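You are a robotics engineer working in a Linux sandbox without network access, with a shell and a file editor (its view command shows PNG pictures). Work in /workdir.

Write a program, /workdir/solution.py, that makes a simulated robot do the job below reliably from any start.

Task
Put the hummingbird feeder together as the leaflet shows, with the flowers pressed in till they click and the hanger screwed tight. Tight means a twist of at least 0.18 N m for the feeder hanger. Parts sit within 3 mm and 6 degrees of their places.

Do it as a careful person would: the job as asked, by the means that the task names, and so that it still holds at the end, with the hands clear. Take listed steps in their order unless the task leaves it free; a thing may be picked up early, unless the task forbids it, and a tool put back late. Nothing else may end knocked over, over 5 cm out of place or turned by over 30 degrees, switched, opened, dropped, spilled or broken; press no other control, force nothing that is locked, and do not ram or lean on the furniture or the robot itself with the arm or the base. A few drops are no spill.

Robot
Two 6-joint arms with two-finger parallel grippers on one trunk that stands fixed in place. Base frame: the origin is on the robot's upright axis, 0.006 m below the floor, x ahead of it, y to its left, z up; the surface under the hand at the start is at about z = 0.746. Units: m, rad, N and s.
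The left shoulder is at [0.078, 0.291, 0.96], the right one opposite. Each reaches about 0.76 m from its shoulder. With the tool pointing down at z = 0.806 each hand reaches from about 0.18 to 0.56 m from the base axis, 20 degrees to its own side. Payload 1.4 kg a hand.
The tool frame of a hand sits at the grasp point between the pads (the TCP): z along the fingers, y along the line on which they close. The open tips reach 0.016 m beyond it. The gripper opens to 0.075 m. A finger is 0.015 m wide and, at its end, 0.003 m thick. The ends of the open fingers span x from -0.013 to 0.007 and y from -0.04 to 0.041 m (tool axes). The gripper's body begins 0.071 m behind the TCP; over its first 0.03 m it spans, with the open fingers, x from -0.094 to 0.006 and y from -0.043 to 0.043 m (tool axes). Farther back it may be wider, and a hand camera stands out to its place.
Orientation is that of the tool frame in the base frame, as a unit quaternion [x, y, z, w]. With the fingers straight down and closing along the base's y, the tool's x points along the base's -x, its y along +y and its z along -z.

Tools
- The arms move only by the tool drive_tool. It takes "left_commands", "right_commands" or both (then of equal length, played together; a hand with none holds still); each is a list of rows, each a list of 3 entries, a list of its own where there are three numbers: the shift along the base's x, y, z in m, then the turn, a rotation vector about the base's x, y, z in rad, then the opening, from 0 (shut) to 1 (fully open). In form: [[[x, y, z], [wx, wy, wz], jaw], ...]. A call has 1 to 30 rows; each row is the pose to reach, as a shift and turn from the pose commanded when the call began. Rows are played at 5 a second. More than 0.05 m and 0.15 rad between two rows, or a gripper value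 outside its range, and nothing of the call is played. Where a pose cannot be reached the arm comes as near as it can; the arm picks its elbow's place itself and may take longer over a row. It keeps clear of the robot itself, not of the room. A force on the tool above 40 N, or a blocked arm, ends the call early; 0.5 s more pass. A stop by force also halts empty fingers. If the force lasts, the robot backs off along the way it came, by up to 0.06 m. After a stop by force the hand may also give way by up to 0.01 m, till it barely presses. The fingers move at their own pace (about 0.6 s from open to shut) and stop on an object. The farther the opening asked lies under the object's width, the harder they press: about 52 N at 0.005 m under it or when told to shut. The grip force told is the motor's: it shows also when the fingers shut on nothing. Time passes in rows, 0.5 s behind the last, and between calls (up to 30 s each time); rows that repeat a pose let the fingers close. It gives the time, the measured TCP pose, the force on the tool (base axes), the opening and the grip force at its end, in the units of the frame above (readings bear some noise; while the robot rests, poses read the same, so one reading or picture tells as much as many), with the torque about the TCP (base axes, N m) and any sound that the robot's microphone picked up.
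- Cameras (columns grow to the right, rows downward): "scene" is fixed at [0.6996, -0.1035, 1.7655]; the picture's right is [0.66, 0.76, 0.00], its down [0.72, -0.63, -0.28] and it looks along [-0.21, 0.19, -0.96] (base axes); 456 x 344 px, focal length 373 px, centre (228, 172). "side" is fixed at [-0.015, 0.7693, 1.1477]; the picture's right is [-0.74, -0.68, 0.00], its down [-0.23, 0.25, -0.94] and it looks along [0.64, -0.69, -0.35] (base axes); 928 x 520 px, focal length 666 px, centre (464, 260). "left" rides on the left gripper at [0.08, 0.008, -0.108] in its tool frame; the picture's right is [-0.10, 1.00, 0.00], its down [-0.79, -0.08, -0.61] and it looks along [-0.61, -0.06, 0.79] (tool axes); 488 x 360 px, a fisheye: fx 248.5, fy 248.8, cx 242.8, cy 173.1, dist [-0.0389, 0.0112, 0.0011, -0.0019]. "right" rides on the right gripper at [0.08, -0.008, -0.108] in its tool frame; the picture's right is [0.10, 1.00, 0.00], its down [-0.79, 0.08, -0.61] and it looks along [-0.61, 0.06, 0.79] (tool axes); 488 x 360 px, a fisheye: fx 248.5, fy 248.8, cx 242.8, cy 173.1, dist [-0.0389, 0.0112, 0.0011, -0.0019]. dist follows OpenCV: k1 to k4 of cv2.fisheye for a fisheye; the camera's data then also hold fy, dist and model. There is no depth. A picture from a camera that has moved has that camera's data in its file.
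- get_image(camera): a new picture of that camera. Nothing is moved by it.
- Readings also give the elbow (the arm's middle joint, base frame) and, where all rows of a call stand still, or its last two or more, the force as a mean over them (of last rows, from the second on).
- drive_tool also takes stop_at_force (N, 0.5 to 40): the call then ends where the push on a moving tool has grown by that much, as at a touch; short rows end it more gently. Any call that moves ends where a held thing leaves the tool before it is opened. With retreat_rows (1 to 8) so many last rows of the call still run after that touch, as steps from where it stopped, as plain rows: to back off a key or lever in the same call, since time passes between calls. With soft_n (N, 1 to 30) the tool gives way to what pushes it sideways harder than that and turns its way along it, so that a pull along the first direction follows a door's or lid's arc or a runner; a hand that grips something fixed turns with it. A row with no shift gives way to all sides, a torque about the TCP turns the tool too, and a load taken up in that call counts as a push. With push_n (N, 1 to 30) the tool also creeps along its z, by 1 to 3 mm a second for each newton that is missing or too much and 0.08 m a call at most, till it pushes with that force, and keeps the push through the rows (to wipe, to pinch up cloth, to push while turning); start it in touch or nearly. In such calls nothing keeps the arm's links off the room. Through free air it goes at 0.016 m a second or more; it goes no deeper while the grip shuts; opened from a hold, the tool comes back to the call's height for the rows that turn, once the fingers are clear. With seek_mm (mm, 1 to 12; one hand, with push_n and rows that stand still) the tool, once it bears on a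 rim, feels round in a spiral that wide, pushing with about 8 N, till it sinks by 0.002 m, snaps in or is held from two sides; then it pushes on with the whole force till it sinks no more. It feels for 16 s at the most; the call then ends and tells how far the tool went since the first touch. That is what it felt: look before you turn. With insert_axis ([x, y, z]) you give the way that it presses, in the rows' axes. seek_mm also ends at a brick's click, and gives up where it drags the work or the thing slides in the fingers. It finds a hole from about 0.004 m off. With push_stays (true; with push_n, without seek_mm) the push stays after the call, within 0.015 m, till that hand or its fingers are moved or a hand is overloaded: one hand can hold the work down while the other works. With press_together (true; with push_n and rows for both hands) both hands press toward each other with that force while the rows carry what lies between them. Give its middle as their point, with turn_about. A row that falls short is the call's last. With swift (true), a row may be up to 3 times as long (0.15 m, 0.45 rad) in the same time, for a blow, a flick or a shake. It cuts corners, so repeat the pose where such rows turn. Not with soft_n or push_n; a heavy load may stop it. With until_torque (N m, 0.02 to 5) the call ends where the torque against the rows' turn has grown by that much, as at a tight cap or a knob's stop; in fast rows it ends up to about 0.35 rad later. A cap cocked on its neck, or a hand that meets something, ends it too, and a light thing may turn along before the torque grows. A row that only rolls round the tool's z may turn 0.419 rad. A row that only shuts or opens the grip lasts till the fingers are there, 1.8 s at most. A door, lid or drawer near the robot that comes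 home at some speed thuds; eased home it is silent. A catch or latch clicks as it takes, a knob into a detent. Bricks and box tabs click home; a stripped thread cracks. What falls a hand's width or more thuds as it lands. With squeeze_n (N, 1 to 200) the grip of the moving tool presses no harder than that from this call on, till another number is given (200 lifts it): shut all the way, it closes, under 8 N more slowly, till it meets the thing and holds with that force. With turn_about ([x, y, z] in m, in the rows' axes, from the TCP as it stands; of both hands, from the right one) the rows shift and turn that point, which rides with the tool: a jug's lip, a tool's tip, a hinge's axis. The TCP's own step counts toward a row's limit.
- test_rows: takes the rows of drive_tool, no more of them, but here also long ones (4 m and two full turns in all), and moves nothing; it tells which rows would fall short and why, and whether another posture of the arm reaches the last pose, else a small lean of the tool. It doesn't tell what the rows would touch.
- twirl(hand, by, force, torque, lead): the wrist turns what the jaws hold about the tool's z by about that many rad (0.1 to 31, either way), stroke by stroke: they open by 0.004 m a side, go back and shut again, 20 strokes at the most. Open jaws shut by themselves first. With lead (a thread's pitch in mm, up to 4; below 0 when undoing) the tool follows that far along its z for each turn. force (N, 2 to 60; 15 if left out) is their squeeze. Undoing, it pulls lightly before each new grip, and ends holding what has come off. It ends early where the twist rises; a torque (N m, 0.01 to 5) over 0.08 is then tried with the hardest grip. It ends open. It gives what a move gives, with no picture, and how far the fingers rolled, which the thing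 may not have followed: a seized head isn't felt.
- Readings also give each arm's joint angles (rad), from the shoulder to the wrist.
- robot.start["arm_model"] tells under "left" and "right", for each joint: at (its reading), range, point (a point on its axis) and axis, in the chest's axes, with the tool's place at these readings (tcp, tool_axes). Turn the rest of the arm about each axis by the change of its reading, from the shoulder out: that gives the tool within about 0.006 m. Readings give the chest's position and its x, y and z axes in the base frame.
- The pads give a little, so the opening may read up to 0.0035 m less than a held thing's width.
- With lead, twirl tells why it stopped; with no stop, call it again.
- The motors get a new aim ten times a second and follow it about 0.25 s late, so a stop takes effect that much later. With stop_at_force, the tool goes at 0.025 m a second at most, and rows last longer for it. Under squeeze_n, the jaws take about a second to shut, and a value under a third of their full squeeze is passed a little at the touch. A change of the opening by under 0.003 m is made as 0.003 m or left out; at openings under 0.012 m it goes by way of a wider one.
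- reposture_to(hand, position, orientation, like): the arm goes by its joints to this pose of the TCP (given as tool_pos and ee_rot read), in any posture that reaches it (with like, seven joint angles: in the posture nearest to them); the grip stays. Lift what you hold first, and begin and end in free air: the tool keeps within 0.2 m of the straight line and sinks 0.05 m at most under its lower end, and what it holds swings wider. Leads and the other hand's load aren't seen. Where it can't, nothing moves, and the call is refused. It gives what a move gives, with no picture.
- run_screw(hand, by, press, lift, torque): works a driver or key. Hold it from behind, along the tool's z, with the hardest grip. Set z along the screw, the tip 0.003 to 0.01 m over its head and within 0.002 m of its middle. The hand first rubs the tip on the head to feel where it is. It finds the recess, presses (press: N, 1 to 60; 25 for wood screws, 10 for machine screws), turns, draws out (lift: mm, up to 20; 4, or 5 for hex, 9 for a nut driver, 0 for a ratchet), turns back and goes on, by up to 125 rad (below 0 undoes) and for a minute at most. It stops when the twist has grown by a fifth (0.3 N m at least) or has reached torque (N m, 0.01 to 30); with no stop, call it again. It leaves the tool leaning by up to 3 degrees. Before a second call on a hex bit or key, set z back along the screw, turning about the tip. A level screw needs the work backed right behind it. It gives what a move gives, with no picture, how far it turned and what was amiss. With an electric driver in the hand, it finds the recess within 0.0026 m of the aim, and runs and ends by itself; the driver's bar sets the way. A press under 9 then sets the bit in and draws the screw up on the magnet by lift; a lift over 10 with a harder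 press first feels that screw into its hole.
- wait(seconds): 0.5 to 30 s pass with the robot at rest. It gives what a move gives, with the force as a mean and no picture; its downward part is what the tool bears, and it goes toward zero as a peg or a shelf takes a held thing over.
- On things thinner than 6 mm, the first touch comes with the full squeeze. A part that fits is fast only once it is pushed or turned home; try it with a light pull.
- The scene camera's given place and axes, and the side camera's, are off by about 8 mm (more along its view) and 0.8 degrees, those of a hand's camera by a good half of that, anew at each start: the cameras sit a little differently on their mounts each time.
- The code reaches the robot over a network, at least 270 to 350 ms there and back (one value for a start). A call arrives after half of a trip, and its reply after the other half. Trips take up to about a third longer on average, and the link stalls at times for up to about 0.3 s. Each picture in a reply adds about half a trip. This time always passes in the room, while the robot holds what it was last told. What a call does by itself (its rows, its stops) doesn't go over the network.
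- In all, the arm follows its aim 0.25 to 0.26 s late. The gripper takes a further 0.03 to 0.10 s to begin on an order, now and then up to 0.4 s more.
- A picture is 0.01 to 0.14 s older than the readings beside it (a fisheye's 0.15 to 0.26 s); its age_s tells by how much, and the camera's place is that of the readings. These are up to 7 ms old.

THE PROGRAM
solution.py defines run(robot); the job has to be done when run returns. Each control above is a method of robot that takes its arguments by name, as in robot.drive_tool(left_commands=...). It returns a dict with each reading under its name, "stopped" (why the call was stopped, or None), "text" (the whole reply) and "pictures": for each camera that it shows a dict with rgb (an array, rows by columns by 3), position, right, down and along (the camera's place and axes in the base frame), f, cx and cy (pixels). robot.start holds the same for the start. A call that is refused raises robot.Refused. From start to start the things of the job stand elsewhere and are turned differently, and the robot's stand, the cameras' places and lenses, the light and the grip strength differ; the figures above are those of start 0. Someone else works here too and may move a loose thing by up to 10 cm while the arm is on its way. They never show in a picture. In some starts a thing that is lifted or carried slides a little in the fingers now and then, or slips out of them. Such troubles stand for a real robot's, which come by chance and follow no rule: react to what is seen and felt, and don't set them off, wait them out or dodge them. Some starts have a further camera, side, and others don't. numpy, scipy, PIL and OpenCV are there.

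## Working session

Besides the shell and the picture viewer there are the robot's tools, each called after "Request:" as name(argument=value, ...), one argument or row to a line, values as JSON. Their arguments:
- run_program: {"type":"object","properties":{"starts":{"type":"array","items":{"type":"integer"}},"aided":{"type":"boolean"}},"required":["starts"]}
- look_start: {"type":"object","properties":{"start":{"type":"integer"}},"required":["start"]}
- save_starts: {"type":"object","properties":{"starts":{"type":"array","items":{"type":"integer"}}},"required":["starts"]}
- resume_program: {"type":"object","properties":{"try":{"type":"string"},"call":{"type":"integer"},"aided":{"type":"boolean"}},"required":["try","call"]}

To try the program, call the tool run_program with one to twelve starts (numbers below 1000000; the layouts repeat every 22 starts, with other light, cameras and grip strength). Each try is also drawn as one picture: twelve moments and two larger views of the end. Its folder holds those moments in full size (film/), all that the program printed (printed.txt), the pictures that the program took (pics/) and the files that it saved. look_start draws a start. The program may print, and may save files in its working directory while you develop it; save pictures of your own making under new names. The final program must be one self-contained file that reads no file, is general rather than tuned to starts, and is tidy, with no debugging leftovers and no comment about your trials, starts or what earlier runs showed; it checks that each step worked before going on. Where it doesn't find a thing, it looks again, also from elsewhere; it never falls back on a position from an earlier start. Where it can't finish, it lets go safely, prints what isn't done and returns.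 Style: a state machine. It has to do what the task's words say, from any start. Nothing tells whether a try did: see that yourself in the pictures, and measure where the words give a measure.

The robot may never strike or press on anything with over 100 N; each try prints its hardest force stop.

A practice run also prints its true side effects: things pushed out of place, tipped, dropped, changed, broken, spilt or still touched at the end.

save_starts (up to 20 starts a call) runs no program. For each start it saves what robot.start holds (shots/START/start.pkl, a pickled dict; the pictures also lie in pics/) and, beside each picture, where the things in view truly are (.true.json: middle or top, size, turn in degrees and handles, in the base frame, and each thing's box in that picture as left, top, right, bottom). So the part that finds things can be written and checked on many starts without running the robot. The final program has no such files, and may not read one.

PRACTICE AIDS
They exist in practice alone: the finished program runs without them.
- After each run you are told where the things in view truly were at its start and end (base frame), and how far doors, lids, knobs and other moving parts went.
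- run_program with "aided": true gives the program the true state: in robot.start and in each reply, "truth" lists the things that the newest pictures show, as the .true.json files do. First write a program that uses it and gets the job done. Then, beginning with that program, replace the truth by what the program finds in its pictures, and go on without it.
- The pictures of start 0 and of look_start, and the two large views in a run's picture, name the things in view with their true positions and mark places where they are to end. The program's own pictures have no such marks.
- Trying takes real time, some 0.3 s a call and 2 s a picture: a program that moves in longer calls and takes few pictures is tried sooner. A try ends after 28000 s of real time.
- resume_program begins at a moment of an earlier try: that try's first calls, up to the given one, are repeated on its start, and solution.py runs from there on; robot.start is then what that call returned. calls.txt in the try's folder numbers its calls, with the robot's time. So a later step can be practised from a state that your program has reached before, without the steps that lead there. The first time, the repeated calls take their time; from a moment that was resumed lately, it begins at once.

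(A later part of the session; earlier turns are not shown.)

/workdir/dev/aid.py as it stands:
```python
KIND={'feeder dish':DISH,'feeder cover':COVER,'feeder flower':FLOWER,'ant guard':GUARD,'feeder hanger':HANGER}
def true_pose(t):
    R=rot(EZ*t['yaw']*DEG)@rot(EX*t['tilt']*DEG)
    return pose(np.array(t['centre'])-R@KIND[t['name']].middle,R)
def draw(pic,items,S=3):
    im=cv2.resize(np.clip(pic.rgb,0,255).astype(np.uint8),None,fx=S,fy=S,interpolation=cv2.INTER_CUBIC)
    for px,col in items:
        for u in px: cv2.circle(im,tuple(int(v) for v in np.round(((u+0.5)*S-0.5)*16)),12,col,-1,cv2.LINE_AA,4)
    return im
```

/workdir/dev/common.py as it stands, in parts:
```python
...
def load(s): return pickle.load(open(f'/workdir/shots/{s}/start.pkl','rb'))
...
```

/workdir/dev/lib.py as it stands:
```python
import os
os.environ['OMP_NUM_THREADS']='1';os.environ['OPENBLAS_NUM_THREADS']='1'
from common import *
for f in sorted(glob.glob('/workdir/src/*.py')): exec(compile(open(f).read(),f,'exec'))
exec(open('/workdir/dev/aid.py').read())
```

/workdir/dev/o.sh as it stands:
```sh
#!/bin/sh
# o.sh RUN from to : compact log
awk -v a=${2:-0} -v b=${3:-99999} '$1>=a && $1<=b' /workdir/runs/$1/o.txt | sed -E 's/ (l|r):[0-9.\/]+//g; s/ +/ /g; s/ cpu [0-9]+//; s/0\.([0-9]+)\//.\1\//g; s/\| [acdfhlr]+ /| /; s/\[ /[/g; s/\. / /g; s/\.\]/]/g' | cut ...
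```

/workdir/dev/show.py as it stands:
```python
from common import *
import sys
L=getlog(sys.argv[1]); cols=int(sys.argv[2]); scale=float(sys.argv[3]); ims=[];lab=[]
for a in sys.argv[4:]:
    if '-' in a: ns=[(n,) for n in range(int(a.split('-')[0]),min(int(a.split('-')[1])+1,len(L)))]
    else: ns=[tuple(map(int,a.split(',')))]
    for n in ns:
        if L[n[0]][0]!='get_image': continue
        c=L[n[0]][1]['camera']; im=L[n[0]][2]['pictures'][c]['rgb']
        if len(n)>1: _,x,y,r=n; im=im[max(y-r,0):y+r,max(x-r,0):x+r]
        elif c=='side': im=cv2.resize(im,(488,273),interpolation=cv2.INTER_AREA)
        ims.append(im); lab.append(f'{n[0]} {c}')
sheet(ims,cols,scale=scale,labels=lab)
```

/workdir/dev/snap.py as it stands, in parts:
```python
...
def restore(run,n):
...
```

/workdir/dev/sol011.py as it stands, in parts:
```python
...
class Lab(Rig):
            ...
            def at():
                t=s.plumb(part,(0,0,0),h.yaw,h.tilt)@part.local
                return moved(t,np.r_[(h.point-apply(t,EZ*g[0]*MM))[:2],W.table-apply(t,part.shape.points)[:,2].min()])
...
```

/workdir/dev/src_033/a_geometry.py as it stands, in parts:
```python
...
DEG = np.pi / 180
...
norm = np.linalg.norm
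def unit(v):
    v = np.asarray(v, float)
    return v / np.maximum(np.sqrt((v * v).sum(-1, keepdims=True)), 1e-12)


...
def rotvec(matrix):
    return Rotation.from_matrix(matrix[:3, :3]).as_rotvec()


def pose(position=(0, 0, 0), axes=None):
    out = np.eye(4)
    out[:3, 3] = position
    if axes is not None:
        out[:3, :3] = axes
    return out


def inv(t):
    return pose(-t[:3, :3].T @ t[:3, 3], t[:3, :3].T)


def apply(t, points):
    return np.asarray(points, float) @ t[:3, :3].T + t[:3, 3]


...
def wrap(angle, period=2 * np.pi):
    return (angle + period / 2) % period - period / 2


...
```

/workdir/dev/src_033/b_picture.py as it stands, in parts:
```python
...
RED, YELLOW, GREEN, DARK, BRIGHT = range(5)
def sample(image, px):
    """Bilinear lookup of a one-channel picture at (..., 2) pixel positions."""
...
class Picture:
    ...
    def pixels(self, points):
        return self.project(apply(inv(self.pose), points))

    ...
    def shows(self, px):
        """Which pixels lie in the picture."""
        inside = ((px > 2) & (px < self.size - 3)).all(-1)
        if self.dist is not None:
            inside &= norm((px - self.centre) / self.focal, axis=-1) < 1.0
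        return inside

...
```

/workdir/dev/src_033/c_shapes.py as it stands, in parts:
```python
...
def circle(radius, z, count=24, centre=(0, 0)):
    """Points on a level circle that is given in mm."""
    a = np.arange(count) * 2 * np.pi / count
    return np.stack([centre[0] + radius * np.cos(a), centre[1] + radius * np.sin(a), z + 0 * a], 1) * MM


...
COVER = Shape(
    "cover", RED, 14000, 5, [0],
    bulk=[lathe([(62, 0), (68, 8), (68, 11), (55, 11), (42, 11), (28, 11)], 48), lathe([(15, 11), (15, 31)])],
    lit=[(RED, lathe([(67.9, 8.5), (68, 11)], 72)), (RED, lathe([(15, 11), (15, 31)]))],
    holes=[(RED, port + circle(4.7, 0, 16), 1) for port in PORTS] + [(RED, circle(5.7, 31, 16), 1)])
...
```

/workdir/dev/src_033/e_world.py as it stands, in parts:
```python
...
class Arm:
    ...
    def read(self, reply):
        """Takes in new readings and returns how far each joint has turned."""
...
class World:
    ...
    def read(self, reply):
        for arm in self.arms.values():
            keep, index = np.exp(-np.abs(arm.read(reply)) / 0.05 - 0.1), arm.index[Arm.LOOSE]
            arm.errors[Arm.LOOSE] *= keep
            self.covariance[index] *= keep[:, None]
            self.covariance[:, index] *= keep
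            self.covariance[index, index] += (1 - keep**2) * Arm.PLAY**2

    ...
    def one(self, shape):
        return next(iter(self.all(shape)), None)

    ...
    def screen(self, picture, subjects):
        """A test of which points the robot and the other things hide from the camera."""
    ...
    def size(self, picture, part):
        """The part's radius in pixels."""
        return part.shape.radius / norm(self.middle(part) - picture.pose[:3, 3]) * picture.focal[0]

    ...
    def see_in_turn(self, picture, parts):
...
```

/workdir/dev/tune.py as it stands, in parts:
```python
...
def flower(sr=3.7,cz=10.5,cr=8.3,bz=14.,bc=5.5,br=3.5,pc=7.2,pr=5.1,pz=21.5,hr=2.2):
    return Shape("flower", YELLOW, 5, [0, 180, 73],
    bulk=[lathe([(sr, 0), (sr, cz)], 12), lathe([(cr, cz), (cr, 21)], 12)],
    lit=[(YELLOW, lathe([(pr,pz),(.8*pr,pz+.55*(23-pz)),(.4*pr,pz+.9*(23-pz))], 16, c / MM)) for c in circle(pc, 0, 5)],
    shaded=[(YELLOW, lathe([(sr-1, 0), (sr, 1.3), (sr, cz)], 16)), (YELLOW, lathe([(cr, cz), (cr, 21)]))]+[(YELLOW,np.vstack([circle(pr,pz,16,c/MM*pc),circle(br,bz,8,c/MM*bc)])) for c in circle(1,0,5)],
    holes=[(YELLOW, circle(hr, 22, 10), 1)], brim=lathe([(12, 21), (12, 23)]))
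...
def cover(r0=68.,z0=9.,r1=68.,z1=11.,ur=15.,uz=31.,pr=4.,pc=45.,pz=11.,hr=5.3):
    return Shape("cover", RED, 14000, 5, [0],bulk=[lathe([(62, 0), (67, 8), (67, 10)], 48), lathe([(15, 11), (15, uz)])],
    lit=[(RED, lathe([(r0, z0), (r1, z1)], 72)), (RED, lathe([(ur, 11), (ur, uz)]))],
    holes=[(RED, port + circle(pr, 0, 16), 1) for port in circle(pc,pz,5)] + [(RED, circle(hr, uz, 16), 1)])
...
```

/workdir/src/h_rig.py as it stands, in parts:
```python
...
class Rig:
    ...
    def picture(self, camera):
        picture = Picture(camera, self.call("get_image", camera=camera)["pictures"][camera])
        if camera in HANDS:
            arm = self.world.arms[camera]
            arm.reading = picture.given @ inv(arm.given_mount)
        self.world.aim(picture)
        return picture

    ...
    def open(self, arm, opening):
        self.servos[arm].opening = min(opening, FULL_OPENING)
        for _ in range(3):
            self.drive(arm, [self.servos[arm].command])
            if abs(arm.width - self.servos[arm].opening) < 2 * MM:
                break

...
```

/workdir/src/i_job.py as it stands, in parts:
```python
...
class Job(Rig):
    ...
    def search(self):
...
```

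Request:
run_program(
  starts=[5016,5037,5025,5020,5024,5026,5027,5029,5032,5033,5034,5035],
  aided=true,
)

```text
start 5016: the program ran to its end; ended at 935 s after 471 calls; force stops 0; side effects: none; picture: runs/040_start5016/film.png
truly, at the start (base frame, m): feeder dish middle [0.564, 0.196, 0.776], turned 179.0 degrees; feeder cover middle [0.413, 0.407, 0.751], turned -171.0 degrees; ant guard middle [0.691, 0.015, 0.744], turned 79.0 degrees; feeder flower middle [0.54, 0.05, 0.747], turned 109.0 degrees; feeder flower middle [0.574, -0.005, 0.747], turned 52.0 degrees; feeder flower middle [0.377, -0.046, 0.747], turned -145.0 degrees; feeder flower middle [0.529, -0.257, 0.747], turned 62.0 degrees; feeder flower middle [0.404, -0.225, 0.747], turned -165.0 degrees; feeder hanger middle [0.384, 0.131, 0.745], turned 11.0 degrees
truly, at the end (base frame, m): feeder dish middle [0.316, 0.588, 0.776], turned -144.0 degrees; feeder cover middle [0.316, 0.588, 0.774], turned -158.0 degrees; ant guard middle [0.316, 0.588, 0.797], turned 133.0 degrees; feeder flower middle [0.34, 0.626, 0.77], turned 163.0 degrees; feeder flower middle [0.319, 0.543, 0.77], turned 135.0 degrees; feeder flower middle [0.288, 0.623, 0.77], turned -79.0 degrees; feeder flower middle [0.36, 0.577, 0.77], turned -169.0 degrees; feeder flower middle [0.275, 0.572, 0.77], turned -66.0 degrees; feeder hanger middle [0.316, 0.588, 0.842], turned -173.0 degrees
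approach: the flower is not where it was
The feeder is put together.

start 5037: the program ran to its end; ended at 799 s after 423 calls; force stops 0; side effects: none; picture: runs/040_start5037/film.png
truly, at the start (base frame, m): feeder dish middle [0.468, 0.117, 0.782], turned -115.0 degrees; feeder cover middle [0.599, 0.413, 0.757], turned 0.0 degrees; ant guard middle [0.637, 0.166, 0.75], turned 71.0 degrees; feeder flower middle [0.482, -0.19, 0.753], turned -94.0 degrees; feeder flower middle [0.304, 0.077, 0.753], turned -52.0 degrees; feeder flower middle [0.657, 0.086, 0.753], turned -156.0 degrees; feeder flower middle [0.515, -0.079, 0.753], turned -4.0 degrees; feeder flower middle [0.36, -0.209, 0.753], turned -129.0 degrees; feeder hanger middle [0.476, -0.312, 0.751], turned -120.0 degrees
truly, at the end (base frame, m): feeder dish middle [0.294, -0.059, 0.782], turned 174.0 degrees; feeder cover middle [0.295, -0.059, 0.78], turned -115.0 degrees; ant guard middle [0.295, -0.059, 0.804], turned -21.0 degrees; feeder flower middle [0.25, -0.053, 0.777], turned -82.0 degrees; feeder flower middle [0.328, -0.09, 0.777], turned -121.0 degrees; feeder flower middle [0.286, -0.015, 0.777], turned 104.0 degrees; feeder flower middle [0.276, -0.1, 0.777], turned -4.0 degrees; feeder flower middle [0.334, -0.037, 0.777], turned -141.0 degrees; feeder hanger middle [0.294, -0.059, 0.849], turned -27.0 degrees
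The feeder is put together.

start 5025: the program ran to its end; ended at 958 s after 479 calls; force stops 0; side effects: none; picture: runs/040_start5025/film.png
truly, at the start (base frame, m): feeder dish middle [0.621, 0.173, 0.784], turned 1.0 degrees; feeder cover middle [0.582, 0.403, 0.759], turned 53.0 degrees; ant guard middle [0.605, -0.02, 0.751], turned 171.0 degrees; feeder flower middle [0.396, -0.163, 0.755], turned 60.0 degrees; feeder flower middle [0.347, 0.022, 0.755], turned 68.0 degrees; feeder flower middle [0.56, -0.233, 0.755], turned -164.0 degrees; feeder flower middle [0.524, -0.253, 0.755], turned -21.0 degrees; feeder flower middle [0.322, -0.299, 0.755], turned 172.0 degrees; feeder hanger middle [0.407, 0.164, 0.753], turned 19.0 degrees
truly, at the end (base frame, m): feeder dish middle [0.266, -0.114, 0.784], turned -78.0 degrees; feeder cover middle [0.266, -0.114, 0.782], turned -62.0 degrees; ant guard middle [0.265, -0.114, 0.805], turned 167.0 degrees; feeder flower middle [0.286, -0.154, 0.778], turned 23.0 degrees; feeder flower middle [0.272, -0.07, 0.778], turned 14.0 degrees; feeder flower middle [0.234, -0.146, 0.778], turned -172.0 degrees; feeder flower middle [0.225, -0.094, 0.778], turned -54.0 degrees; feeder flower middle [0.31, -0.107, 0.778], turned 165.0 degrees; feeder hanger middle [0.266, -0.114, 0.85], turned -21.0 degrees
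The feeder is put together.

start 5020: the program ran to its end; ended at 852 s after 453 calls; force stops 0; side effects: none; picture: runs/040_start5020/film.png
truly, at the start (base frame, m): feeder dish middle [0.503, 0.139, 0.783], turned 176.0 degrees; feeder cover middle [0.398, 0.366, 0.758], turned 119.0 degrees; ant guard middle [0.538, -0.024, 0.751], turned -143.0 degrees; feeder flower middle [0.484, -0.281, 0.754], turned 119.0 degrees; feeder flower middle [0.529, -0.145, 0.754], turned 102.0 degrees; feeder flower middle [0.647, -0.262, 0.754], turned 119.0 degrees; feeder flower middle [0.726, -0.092, 0.754], turned -6.0 degrees; feeder flower middle [0.34, -0.072, 0.754], turned -45.0 degrees; feeder hanger middle [0.419, -0.05, 0.752], turned -31.0 degrees
truly, at the end (base frame, m): feeder dish middle [0.313, 0.062, 0.783], turned 127.0 degrees; feeder cover middle [0.313, 0.063, 0.781], turned 35.0 degrees; ant guard middle [0.313, 0.062, 0.805], turned -133.0 degrees; feeder flower middle [0.268, 0.064, 0.777], turned 124.0 degrees; feeder flower middle [0.35, 0.088, 0.777], turned 109.0 degrees; feeder flower middle [0.349, 0.035, 0.777], turned 116.0 degrees; feeder flower middle [0.3, 0.106, 0.777], turned 21.0 degrees; feeder flower middle [0.298, 0.02, 0.777], turned -51.0 degrees; feeder hanger middle [0.313, 0.062, 0.849], turned 70.0 degrees
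The feeder is put together.

start 5024: the program ran to its end; ended at 801 s after 440 calls; force stops 0; side effects: none; picture: runs/040_start5024/film.png
truly, at the start (base frame, m): feeder dish middle [0.469, -0.039, 0.788], turned 60.0 degrees; feeder cover middle [0.534, 0.217, 0.763], turned -106.0 degrees; ant guard middle [0.52, -0.228, 0.755], turned -26.0 degrees; feeder flower middle [0.452, -0.383, 0.759], turned -19.0 degrees; feeder flower middle [0.577, -0.358, 0.759], turned -104.0 degrees; feeder flower middle [0.603, -0.233, 0.759], turned 158.0 degrees; feeder flower middle [0.686, -0.284, 0.759], turned -123.0 degrees; feeder flower middle [0.692, -0.177, 0.759], turned -32.0 degrees; feeder hanger middle [0.554, -0.428, 0.757], turned 169.0 degrees
truly, at the end (base frame, m): feeder dish middle [0.311, -0.035, 0.788], turned 45.0 degrees; feeder cover middle [0.311, -0.034, 0.786], turned -173.0 degrees; ant guard middle [0.311, -0.035, 0.809], turned -26.0 degrees; feeder flower middle [0.351, -0.056, 0.782], turned 86.0 degrees; feeder flower middle [0.344, -0.004, 0.782], turned -90.0 degrees; feeder flower middle [0.267, -0.04, 0.782], turned 173.0 degrees; feeder flower middle [0.303, -0.078, 0.782], turned -77.0 degrees; feeder flower middle [0.292, 0.006, 0.782], turned -18.0 degrees; feeder hanger middle [0.311, -0.035, 0.854], turned -151.0 degrees
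The feeder is put together.

start 5026: the program ran to its end; ended at 876 s after 459 calls; force stops 0; side effects: none; picture: runs/040_start5026/film.png
truly, at the start (base frame, m): feeder dish middle [0.469, 0.11, 0.787], turned -103.0 degrees; feeder cover middle [0.448, 0.407, 0.762], turned 152.0 degrees; ant guard middle [0.536, -0.15, 0.755], turned 119.0 degrees; feeder flower middle [0.673, 0.042, 0.758], turned -82.0 degrees; feeder flower middle [0.615, 0.039, 0.758], turned -162.0 degrees; feeder flower middle [0.417, -0.146, 0.758], turned 122.0 degrees; feeder flower middle [0.348, -0.036, 0.758], turned 103.0 degrees; feeder flower middle [0.263, -0.026, 0.758], turned -24.0 degrees; feeder hanger middle [0.677, 0.18, 0.756], turned -138.0 degrees
truly, at the end (base frame, m): feeder dish middle [0.314, 0.128, 0.787], turned 172.0 degrees; feeder cover middle [0.313, 0.128, 0.785], turned 30.0 degrees; ant guard middle [0.313, 0.128, 0.809], turned 77.0 degrees; feeder flower middle [0.347, 0.098, 0.782], turned 131.0 degrees; feeder flower middle [0.352, 0.151, 0.782], turned 82.0 degrees; feeder flower middle [0.268, 0.133, 0.782], turned 84.0 degrees; feeder flower middle [0.303, 0.172, 0.782], turned 19.0 degrees; feeder flower middle [0.295, 0.087, 0.782], turned -78.0 degrees; feeder hanger middle [0.314, 0.128, 0.854], turned 46.0 degrees
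set_down: stopped in row 19 (left hand): the held thing left the tool; the commanded pose is now the measured one
The feeder is put together.

start 5027: the program ran to its end; ended at 818 s after 419 calls; force stops 0; side effects: none; picture: runs/040_start5027/film.png
truly, at the start (base frame, m): feeder dish middle [0.486, 0.085, 0.789], turned -35.0 degrees; feeder cover middle [0.387, 0.342, 0.764], turned 4.0 degrees; ant guard middle [0.596, -0.156, 0.756], turned -139.0 degrees; feeder flower middle [0.379, -0.096, 0.76], turned 47.0 degrees; feeder flower middle [0.607, -0.233, 0.76], turned -19.0 degrees; feeder flower middle [0.38, -0.403, 0.76], turned -6.0 degrees; feeder flower middle [0.282, -0.193, 0.76], turned -132.0 degrees; feeder flower middle [0.536, -0.289, 0.76], turned 36.0 degrees; feeder hanger middle [0.5, -0.12, 0.758], turned -167.0 degrees
truly, at the end (base frame, m): feeder dish middle [0.317, 0.056, 0.789], turned -75.0 degrees; feeder cover middle [0.316, 0.056, 0.787], turned -75.0 degrees; ant guard middle [0.317, 0.056, 0.81], turned -137.0 degrees; feeder flower middle [0.361, 0.053, 0.783], turned 34.0 degrees; feeder flower middle [0.328, 0.012, 0.783], turned 45.0 degrees; feeder flower middle [0.332, 0.098, 0.783], turned 42.0 degrees; feeder flower middle [0.278, 0.031, 0.783], turned -173.0 degrees; feeder flower middle [0.281, 0.084, 0.783], turned 40.0 degrees; feeder hanger middle [0.317, 0.056, 0.855], turned -102.0 degrees
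The feeder is put together.

start 5029: the program ran to its end; ended at 907 s after 465 calls; force stops 0; side effects: none; picture: runs/040_start5029/film.png
truly, at the start (base frame, m): feeder dish middle [0.574, 0.073, 0.789], turned 76.0 degrees; feeder cover middle [0.542, 0.38, 0.764], turned 9.0 degrees; ant guard middle [0.647, -0.104, 0.757], turned 154.0 degrees; feeder flower middle [0.382, -0.315, 0.76], turned -26.0 degrees; feeder flower middle [0.541, -0.231, 0.76], turned -59.0 degrees; feeder flower middle [0.29, -0.068, 0.76], turned -152.0 degrees; feeder flower middle [0.403, 0.021, 0.76], turned 157.0 degrees; feeder flower middle [0.293, 0.052, 0.76], turned 147.0 degrees; feeder hanger middle [0.296, -0.307, 0.758], turned 18.0 degrees
truly, at the end (base frame, m): feeder dish middle [0.327, 0.173, 0.789], turned 51.0 degrees; feeder cover middle [0.327, 0.172, 0.787], turned -59.0 degrees; ant guard middle [0.327, 0.173, 0.811], turned 173.0 degrees; feeder flower middle [0.298, 0.138, 0.783], turned 7.0 degrees; feeder flower middle [0.331, 0.217, 0.783], turned -11.0 degrees; feeder flower middle [0.35, 0.133, 0.783], turned -134.0 degrees; feeder flower middle [0.286, 0.189, 0.783], turned 145.0 degrees; feeder flower middle [0.371, 0.182, 0.783], turned 166.0 degrees; feeder hanger middle [0.327, 0.173, 0.855], turned -157.0 degrees
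The feeder is put together.

start 5032: the program ran to its end; ended at 1056 s after 552 calls; force stops 0; side effects: none; picture: runs/040_start5032/film.png
truly, at the start (base frame, m): feeder dish middle [0.487, 0.082, 0.785], turned 23.0 degrees; feeder cover middle [0.515, 0.315, 0.76], turned 15.0 degrees; ant guard middle [0.581, -0.082, 0.752], turned 104.0 degrees; feeder flower middle [0.377, -0.167, 0.756], turned 53.0 degrees; feeder flower middle [0.459, -0.239, 0.753], turned -67.0 degrees; feeder flower middle [0.313, -0.227, 0.756], turned 6.0 degrees; feeder flower middle [0.68, -0.274, 0.756], turned 143.0 degrees; feeder flower middle [0.649, -0.06, 0.756], turned -1.0 degrees; feeder hanger middle [0.566, -0.24, 0.754], turned 31.0 degrees
truly, at the end (base frame, m): feeder dish middle [0.295, 0.05, 0.785], turned -14.0 degrees; feeder cover middle [0.295, 0.05, 0.783], turned -63.0 degrees; ant guard middle [0.295, 0.05, 0.806], turned 130.0 degrees; feeder flower middle [0.255, 0.07, 0.779], turned 64.0 degrees; feeder flower middle [0.34, 0.057, 0.779], turned -49.0 degrees; feeder flower middle [0.263, 0.018, 0.779], turned -15.0 degrees; feeder flower middle [0.302, 0.095, 0.779], turned 168.0 degrees; feeder flower middle [0.316, 0.01, 0.779], turned 70.0 degrees; feeder hanger middle [0.295, 0.05, 0.851], turned -52.0 degrees
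insert: the flower does not go in
The feeder is put together.

start 5033: the program ran to its end; ended at 789 s after 433 calls; force stops 0; side effects: none; picture: runs/040_start5033/film.png
truly, at the start (base frame, m): feeder dish middle [0.563, 0.185, 0.781], turned -30.0 degrees; feeder cover middle [0.419, 0.446, 0.756], turned -113.0 degrees; ant guard middle [0.622, -0.024, 0.749], turned -77.0 degrees; feeder flower middle [0.407, 0.056, 0.752], turned 144.0 degrees; feeder flower middle [0.398, 0.171, 0.752], turned 140.0 degrees; feeder flower middle [0.376, 0.268, 0.752], turned -106.0 degrees; feeder flower middle [0.299, 0.199, 0.752], turned -27.0 degrees; feeder flower middle [0.638, -0.243, 0.752], turned 25.0 degrees; feeder hanger middle [0.445, -0.184, 0.75], turned 126.0 degrees
truly, at the end (base frame, m): feeder dish middle [0.304, -0.061, 0.781], turned -102.0 degrees; feeder cover middle [0.304, -0.061, 0.779], turned 149.0 degrees; ant guard middle [0.304, -0.061, 0.802], turned -74.0 degrees; feeder flower middle [0.265, -0.038, 0.775], turned 100.0 degrees; feeder flower middle [0.27, -0.091, 0.775], turned 52.0 degrees; feeder flower middle [0.322, -0.102, 0.775], turned -180.0 degrees; feeder flower middle [0.314, -0.017, 0.775], turned -57.0 degrees; feeder flower middle [0.349, -0.057, 0.775], turned 54.0 degrees; feeder hanger middle [0.304, -0.061, 0.847], turned -144.0 degrees
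The feeder is put together.

start 5034: the program ran to its end; ended at 1084 s after 553 calls; force stops 0; side effects: none; picture: runs/040_start5034/film.png
truly, at the start (base frame, m): feeder dish middle [0.574, 0.061, 0.777], turned 177.0 degrees; feeder cover middle [0.557, 0.329, 0.752], turned 72.0 degrees; ant guard middle [0.63, -0.232, 0.745], turned -109.0 degrees; feeder flower middle [0.536, -0.264, 0.748], turned 139.0 degrees; feeder flower middle [0.404, -0.255, 0.748], turned 161.0 degrees; feeder flower middle [0.593, -0.303, 0.748], turned 15.0 degrees; feeder flower middle [0.489, -0.115, 0.748], turned 118.0 degrees; feeder flower middle [0.346, 0.037, 0.748], turned -130.0 degrees; feeder hanger middle [0.369, -0.351, 0.746], turned -66.0 degrees
truly, at the end (base frame, m): feeder dish middle [0.292, -0.122, 0.777], turned 12.0 degrees; feeder cover middle [0.292, -0.123, 0.775], turned -119.0 degrees; ant guard middle [0.292, -0.122, 0.799], turned 146.0 degrees; feeder flower middle [0.248, -0.114, 0.772], turned -89.0 degrees; feeder flower middle [0.271, -0.162, 0.772], turned 53.0 degrees; feeder flower middle [0.286, -0.078, 0.772], turned -63.0 degrees; feeder flower middle [0.323, -0.155, 0.772], turned 19.0 degrees; feeder flower middle [0.333, -0.103, 0.772], turned 76.0 degrees; feeder hanger middle [0.292, -0.122, 0.844], turned -63.0 degrees
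insert: stopped in row 10 (right hand): the held thing left the tool; the commanded pose is now the measured one
grasp: the hanger is not between the fingers
The feeder is put together.

start 5035: the program ran to its end; ended at 819 s after 432 calls; force stops 0; side effects: none; picture: runs/040_start5035/film.png
truly, at the start (base frame, m): feeder dish middle [0.603, -0.033, 0.784], turned -104.0 degrees; feeder cover middle [0.5, 0.343, 0.759], turned -65.0 degrees; ant guard middle [0.383, -0.265, 0.752], turned 103.0 degrees; feeder flower middle [0.574, 0.163, 0.755], turned -14.0 degrees; feeder flower middle [0.567, 0.209, 0.755], turned -1.0 degrees; feeder flower middle [0.271, -0.124, 0.755], turned 162.0 degrees; feeder flower middle [0.369, -0.141, 0.755], turned 112.0 degrees; feeder flower middle [0.395, 0.181, 0.755], turned 174.0 degrees; feeder hanger middle [0.607, -0.263, 0.753], turned 26.0 degrees
truly, at the end (base frame, m): feeder dish middle [0.321, 0.069, 0.784], turned -101.0 degrees; feeder cover middle [0.32, 0.069, 0.782], turned -137.0 degrees; ant guard middle [0.321, 0.069, 0.806], turned 135.0 degrees; feeder flower middle [0.281, 0.091, 0.778], turned -56.0 degrees; feeder flower middle [0.365, 0.075, 0.778], turned -13.0 degrees; feeder flower middle [0.339, 0.029, 0.778], turned 165.0 degrees; feeder flower middle [0.288, 0.038, 0.778], turned 116.0 degrees; feeder flower middle [0.329, 0.114, 0.778], turned 133.0 degrees; feeder hanger middle [0.321, 0.069, 0.85], turned -162.0 degrees
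The feeder is put together.
```

```bash
cd /workdir/dev; cp -r ../src src_040; cat > t33.py <<'EOF'
from lib import *
import re,sys,collections
for r in sorted(glob.glob(f'/workdir/runs/{sys.argv[1]}_*')):
    L=pickle.load(open(r+'/log.pkl','rb')); pos={}
    for i,l in enumerate(L):
        if isinstance(l[2],dict):
            for t in l[2].get('truth',[]):
                if 'dish' in t['name']: pos[i]=np.array(t['centre'][:2])
    ks=np.array(sorted(pos)); at=lambda n:pos[ks[max(np.searchsorted(ks,n,'right')-1,0)]]
    S=[(int(a),b) for a,b in re.findall(r'^(\d+) == (\w+ ?\w*)',open(r+'/o.txt').read(),re.M)]
    D=collections.defaultdict(lambda:np.zeros(2))
    for (a,s),(b,_) in zip(S,S[1:]): D[s]+=at(b)-at(a)
    print(r[-4:],' '.join(f'{k}{np.round(v*1e3).astype(int)}' for k,v in D.items() if norm(v)>.0015 and 'dish' not in k))
EOF
python3 t33.py 040; ./o.sh 040_start5032 | grep -B42 -A3 SETBACK | grep -v "push 2" | cut -c1-130;  ./o.sh 040_start5034 | grep -B12 -A8 "SETBACK grasp" | cut -c1-130
```

```text
5016 INSERT hanger[-3  0] SCREW hanger[-3 -9]
5020 INSERT cover[ 0 -3] INSERT flower[-6 -4] INSERT ant[-2 -3] SCREW hanger[ 1 -8]
5024 INSERT cover[ 3 -1] INSERT flower[ -7 -11] INSERT hanger[-3  1] SCREW hanger[-9 -3]
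5025 INSERT cover[ 1 -2] INSERT flower[-4  4] INSERT ant[ 0 -3] INSERT hanger[-2  0] SCREW hanger[-15 -20]
5026 INSERT flower[-8  2] INSERT hanger[0 3] SCREW hanger[-9  7]
5027 SURVEY [ 87 -16] INSERT flower[-2 -5] SCREW hanger[-13  10]
5029 INSERT flower[-2  1] SCREW hanger[ 4 -4]
5032 INSERT flower[-25  33] RECOVER flower[-1 -4] SCREW hanger[-4  1]
5033 INSERT flower[-6  1] SCREW hanger[  2 -16]
5034 INSERT flower[-8 -7] INSERT ant[-3 -3] INSERT hanger[-1  3] SCREW hanger[-11 -13]
5035 INSERT flower[-2  3] INSERT ant[-2 -2] INSERT hanger[-1  2] SCREW hanger[ 3 -1]
5037 INSERT cover[-2  1] INSERT flower[-5 -3] INSERT hanger[-2  0] SCREW hanger[-12  -7]
210 scout right d64 c71 F75 f51 f35! f50 | miss [367 -2 814] t1 e[4 1 -1] T1
212 look d62 c58 F77 f69 f73 | [367 -3 793] t0 e[3 1 -2] T1
214 look d61 c72 F80 f77 f75 | [367 -3 793] t0 e[3 1 -1] T2
217 push 0 dev [3.1 2.3 5.1] F [-1 -1 4] M 0.01
226 look d66 c68 F77 f84 | [368 -3 794] t0 e[3 2 -1] T2
229 look d5! c5! f0! F70 f1! f6! | [288 22 798] t1 e[3 1 -1] T2
233 push 0 dev [4.2 8.0 13.3] F [-1 -2 9] M 0.03
242 look d8! c9! f0! F70 f0! f36! | [284 22 797] t1 e[4 1 -2] T1
244 BUMP dev [1.0 2.7 4.2] F [1 -2 5] M -0.02
245 look d7! c9! f0! F61 f0! f40! | [283 24 797] t1 e[3 2 -2] T1
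246 BUMP dev [-0.7 3.7 4.1] F [0 -1 5] M 0.01
247 BUMP dev [-0.5 3.6 4.1] F [-2 -2 6] M -0.03
248 BUMP dev [-0.1 3.5 4.1] F [-1 -2 6] M 0.0
249 push 0 dev [3.3 8.8 12.9] F [0 -2 10] M 0.0
258 look d6! c10! f0! F63 f29! f54 | [286 23 797] t2 e[4 2 -2] T0
260 BUMP dev [-2.4 0.4 3.5] F [-1 -1 5] M -0.01
261 look d6! c12! f0! F78 f4! | [292 30 796] t1 e[4 2 -2] T2
265 push 0 dev [-0.2 4.0 12.6] F [-1 -4 11] M 0.04
272 !! SETBACK insert the flower does not go in
272 == RECOVER flower t 514
273 push 0 dev [-0.9 1.1 -0.4] F [-1 0 1] M 0.01
275 scout scene l72 r81 d9! c19! a73 | miss [291 24 809] t3 e[4 2 -1] T2
352 == CHOOSE hanger t 669
353 scout scene l81 r93 d95 c98 a96 | miss -
353 == APPROACH hanger t 669
355 scout right d79 a81 H85 f73 | miss [202 -255 746] t102 e[6 2 0] T102
355 pinch hanger r [203 -282 752] y7 p-30 t0 r0 g20 c0.6
355 == GRASP hanger t 676
357 look d82 c65 a78 H83 f84 f68 | [202 -255 746] t102 e[6 2 0] T102
362 look d82 c65 H83 f80 f65 | [201 -255 746] t101 e[7 3 -1] T101
363 BUMP dev [-4.2 -0.3 4.6] F [2 -0 5] M -0.04 thud
367 look d84 c67 H80 f83 f72 | [200 -255 746] t100 e[7 3 -1] T100
371 BUMP dev [-3.4 -0.2 5.2] F [0 -0 5] M 0.01 thud
372 look d84 c70 H82 f80 f73 | [199 -255 746] t100 e[7 3 -1] T100
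372 !! SETBACK grasp the hanger is not between the fingers
372 == RECOVER hanger t 698
373 push 0 dev [-3.4 -0.2 5.2] F [0 0 5] M 0.03 thud
378 scout left d79 a74! f88 f87 H68 | miss [200 -256 746] t100 e[5 1 0] T102
378 == SEARCH hanger t 714
378 known h[200 -256 746] t100 e[5 1 0] T102
378 == CHOOSE hanger t 714
379 scout scene l82 r93 d90 a96 | miss [200 -256 746] t100 e[5 1 -0] T102
379 == APPROACH hanger t 714
```

```bash
cd /workdir/dev; python3 show.py 040_start5032 2 1.2 214 226 229 242;  ./o.sh 040_start5032 200 229 | cut -c1-120; cat > t34.py <<'EOF'
from snap import *
for n in (210,212,214,226):
    J,P=restore('040_start5032',n); W=J.world; c=W.one(COVER)
    f=W.follow_flowers
    def g(picture,cover):
        self=W
        angles, at = wrap(np.arange(180) * 2 * DEG), self.pose(cover)
        flowers = [part for part in self.parts if part.holder is cover]
        heads = sum(np.abs(wrap(angles - np.arctan2(*flower.local[1::-1, 3]))) < 14 * DEG for flower in flowers)
        ring = apply(at, circle(45, 19, len(angles))); px = picture.pixels(ring)
        seen = picture.shows(px) & ~self.screen(picture, flowers)(ring)
        yellow = seen * (2 * sample(picture.mask[YELLOW], px) - 1)
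        print(unit((picture.pose - at)[:3, 3])[2]); print(''.join(' H'[int(h)] for h in heads)); print(''.join('.' if y<0 else 'Y' if y>0 else ' ' for y in yellow))
        a=cover.local.copy(); f(picture,cover); print(n,rotvec(inv(a)@cover.local)[2]/DEG)
    W.follow_flowers=g; W.see_in_turn(P,sorted([p for p in W.parts if W.size(P,p)>7],key=lambda p:-W.size(P,p)))
EOF
python3 t34.py
```

```text
200 adopt? ant guard 0.79 [654 -139 750] 0
200 adopt? flower 0.83 [686 -277 754] 0
200 scout right l81 a79 F85 | miss [686 -276 754] t0 e[6 -2 -2] T0
200 pick flower r [687 -277 764] y0 p40 t0 r0 g20 c0.6
200 == GRASP flower t 366
202 look l83 a79 F80 | [686 -276 754] t0 e[6 -2 -2] T0
204 look l83 a92 F82 | [686 -276 754] t0 e[6 -2 -2] T0
206 shut [22.1] 49.7
208 look l82 a78 F63 | [685 -275 782] t0 e[6 -2 -1] T0
208 == CARRY flower t 382
208 goal r [368 -2 791] y105 p40 t0 r0 g20 c1.9 INSERT
208 == INSERT flower t 382
210 adopt? dish 0.60 [329 20 783] 0
210 scout right d64 c71 F75 f51 f35! f50 | miss [367 -2 814] t1 e[4 1 -1] T1
212 look d62 c58 F77 f69 f73 | [367 -3 793] t0 e[3 1 -2] T1
214 look d61 c72 F80 f77 f75 | [367 -3 793] t0 e[3 1 -1] T2
217 push 0 dev [3.1 2.3 5.1] F [-1 -1 4] M 0.01
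218 push 2 dev [1.1 0.7 2.0] F [-1 0 -0] M -0.01
219 push 2 dev [-1.1 -1.2 -0.4] F [0 0 1] M 0.0
220 push 2 dev [0.4 0.5 -0.6] F [2 0 2] M -0.02
221 push 2 dev [-2.0 -1.9 -0.7] F [-0 -1 5] M 0.04
222 push 2 dev [0.8 1.6 -0.6] F [1 0 0] M 0.01
223 push 2 dev [-1.8 -2.6 -0.8] F [-1 -1 2] M -0.03
226 look d66 c68 F77 f84 | [368 -3 794] t0 e[3 2 -1] T2
229 look d5! c5! f0! F70 f1! f6! | [288 22 798] t1 e[3 1 -1] T2
0.48459181553609115
HHHHHHH                                                          HHHHHHHHHHHHHH                       HHHHHHHHHHHHHH                                                         HHHHHHH
........                .                         ............YYYYYYYY.....YYY..................YYYYY...YYYYYYY.YY....................................................YYYYYYYY    ..
210 -11.99999999999992
0.39849249203113596
HHHHHHH                                                          HHHHHHHHHHHHHH                       HHHHHHHHHHHHHH                                                         HHHHHHH
Y                                                    ..............YYYYYYYYYYYY................YYYYYYYYYYYYYYY..YY............................       ........                      Y
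212 0.0
0.3971200839184751
HHHHHHH                                                          HHHHHHHHHHHHHH                       HHHHHHHHHHHHHH                                                         HHHHHHH
                                                    ..............YYYYYYYYYY.Y.................YYYYYYYYYYYYYYYYYY.............................      .......                         
214 0.0
0.40769559170955383
HHHHHHH                                                          HHHHHHHHHHHHHH                       HHHHHHHHHHHHHH                                                         HHHHHHH
 .                                                     ..................YYYYYYYYY..........YYYYYYYYYYYYYYYYYYYY.................................       ........                    
226 -150.0000000000005
```

View /workdir/dev/a.png

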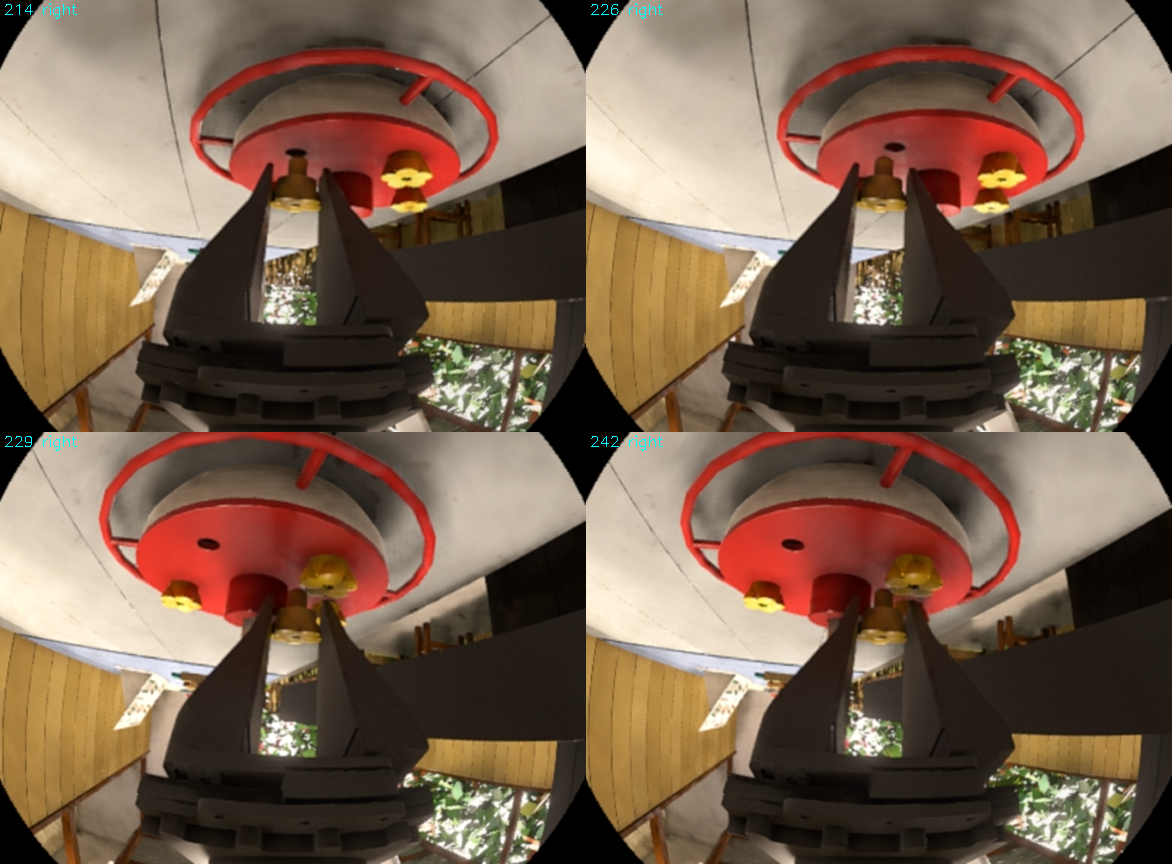

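```bash
cd /workdir/dev; cat > t35.py <<'EOF'
import re,glob,collections,sys
C=collections.Counter(); 
for f in sorted(glob.glob('/workdir/runs/0[234]*/o.txt')):
    if int(f.split('/')[3][:3])<int(sys.argv[1]): continue
    t=open(f).read()
    for m in re.finditer(r'goal (.*) INSERT\n(\d+) == INSERT (\w+).*\n((?:(?!\d+ ==).*\n)*)',t):
        looks=re.findall(r'look (.*?)\|',m[4]); n=len(looks)//2
        blind=[l for l in looks if not re.search(r'\b[dc]\d+ ',l)]
        C[m[3],n]+=1
        if n>1 or blind: print(f.split('/')[3],m[2],m[3],m[1],'tries',n,'blind',len(blind),blind[:1])
print(sorted(C.items()))
EOF
python3 t35.py 22
```

```text
022_start6 519 hanger r [300 -135 816] y125 p0 t0 r0 g20 c0.9 tries 4 blind 0 []
023_start26 63 cover l [309 70 784] y-45 p20 t0 r0 g20 c0.1 tries 2 blind 0 []
036_start5019 173 flower r [265 -104 791] y60 p20 t-0 r0 g20 c0.2 tries 2 blind 0 []
036_start5020 60 cover l [308 80 793] y-45 p20 t0 r0 g20 c0.1 tries 2 blind 0 []
040_start5032 208 flower r [368 -2 791] y105 p40 t0 r0 g20 c1.9 tries 4 blind 5 ['d5! c5! f0! F70 f1! f6! ']
[(('ant', 0), 1), (('ant', 1), 60), (('cover', 0), 3), (('cover', 1), 61), (('cover', 2), 2), (('flower', 0), 8), (('flower', 1), 310), (('flower', 2), 1), (('flower', 4), 1), (('hanger', 0), 2), (('hanger', 1), 59), (('hanger', 4), 1)]
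```

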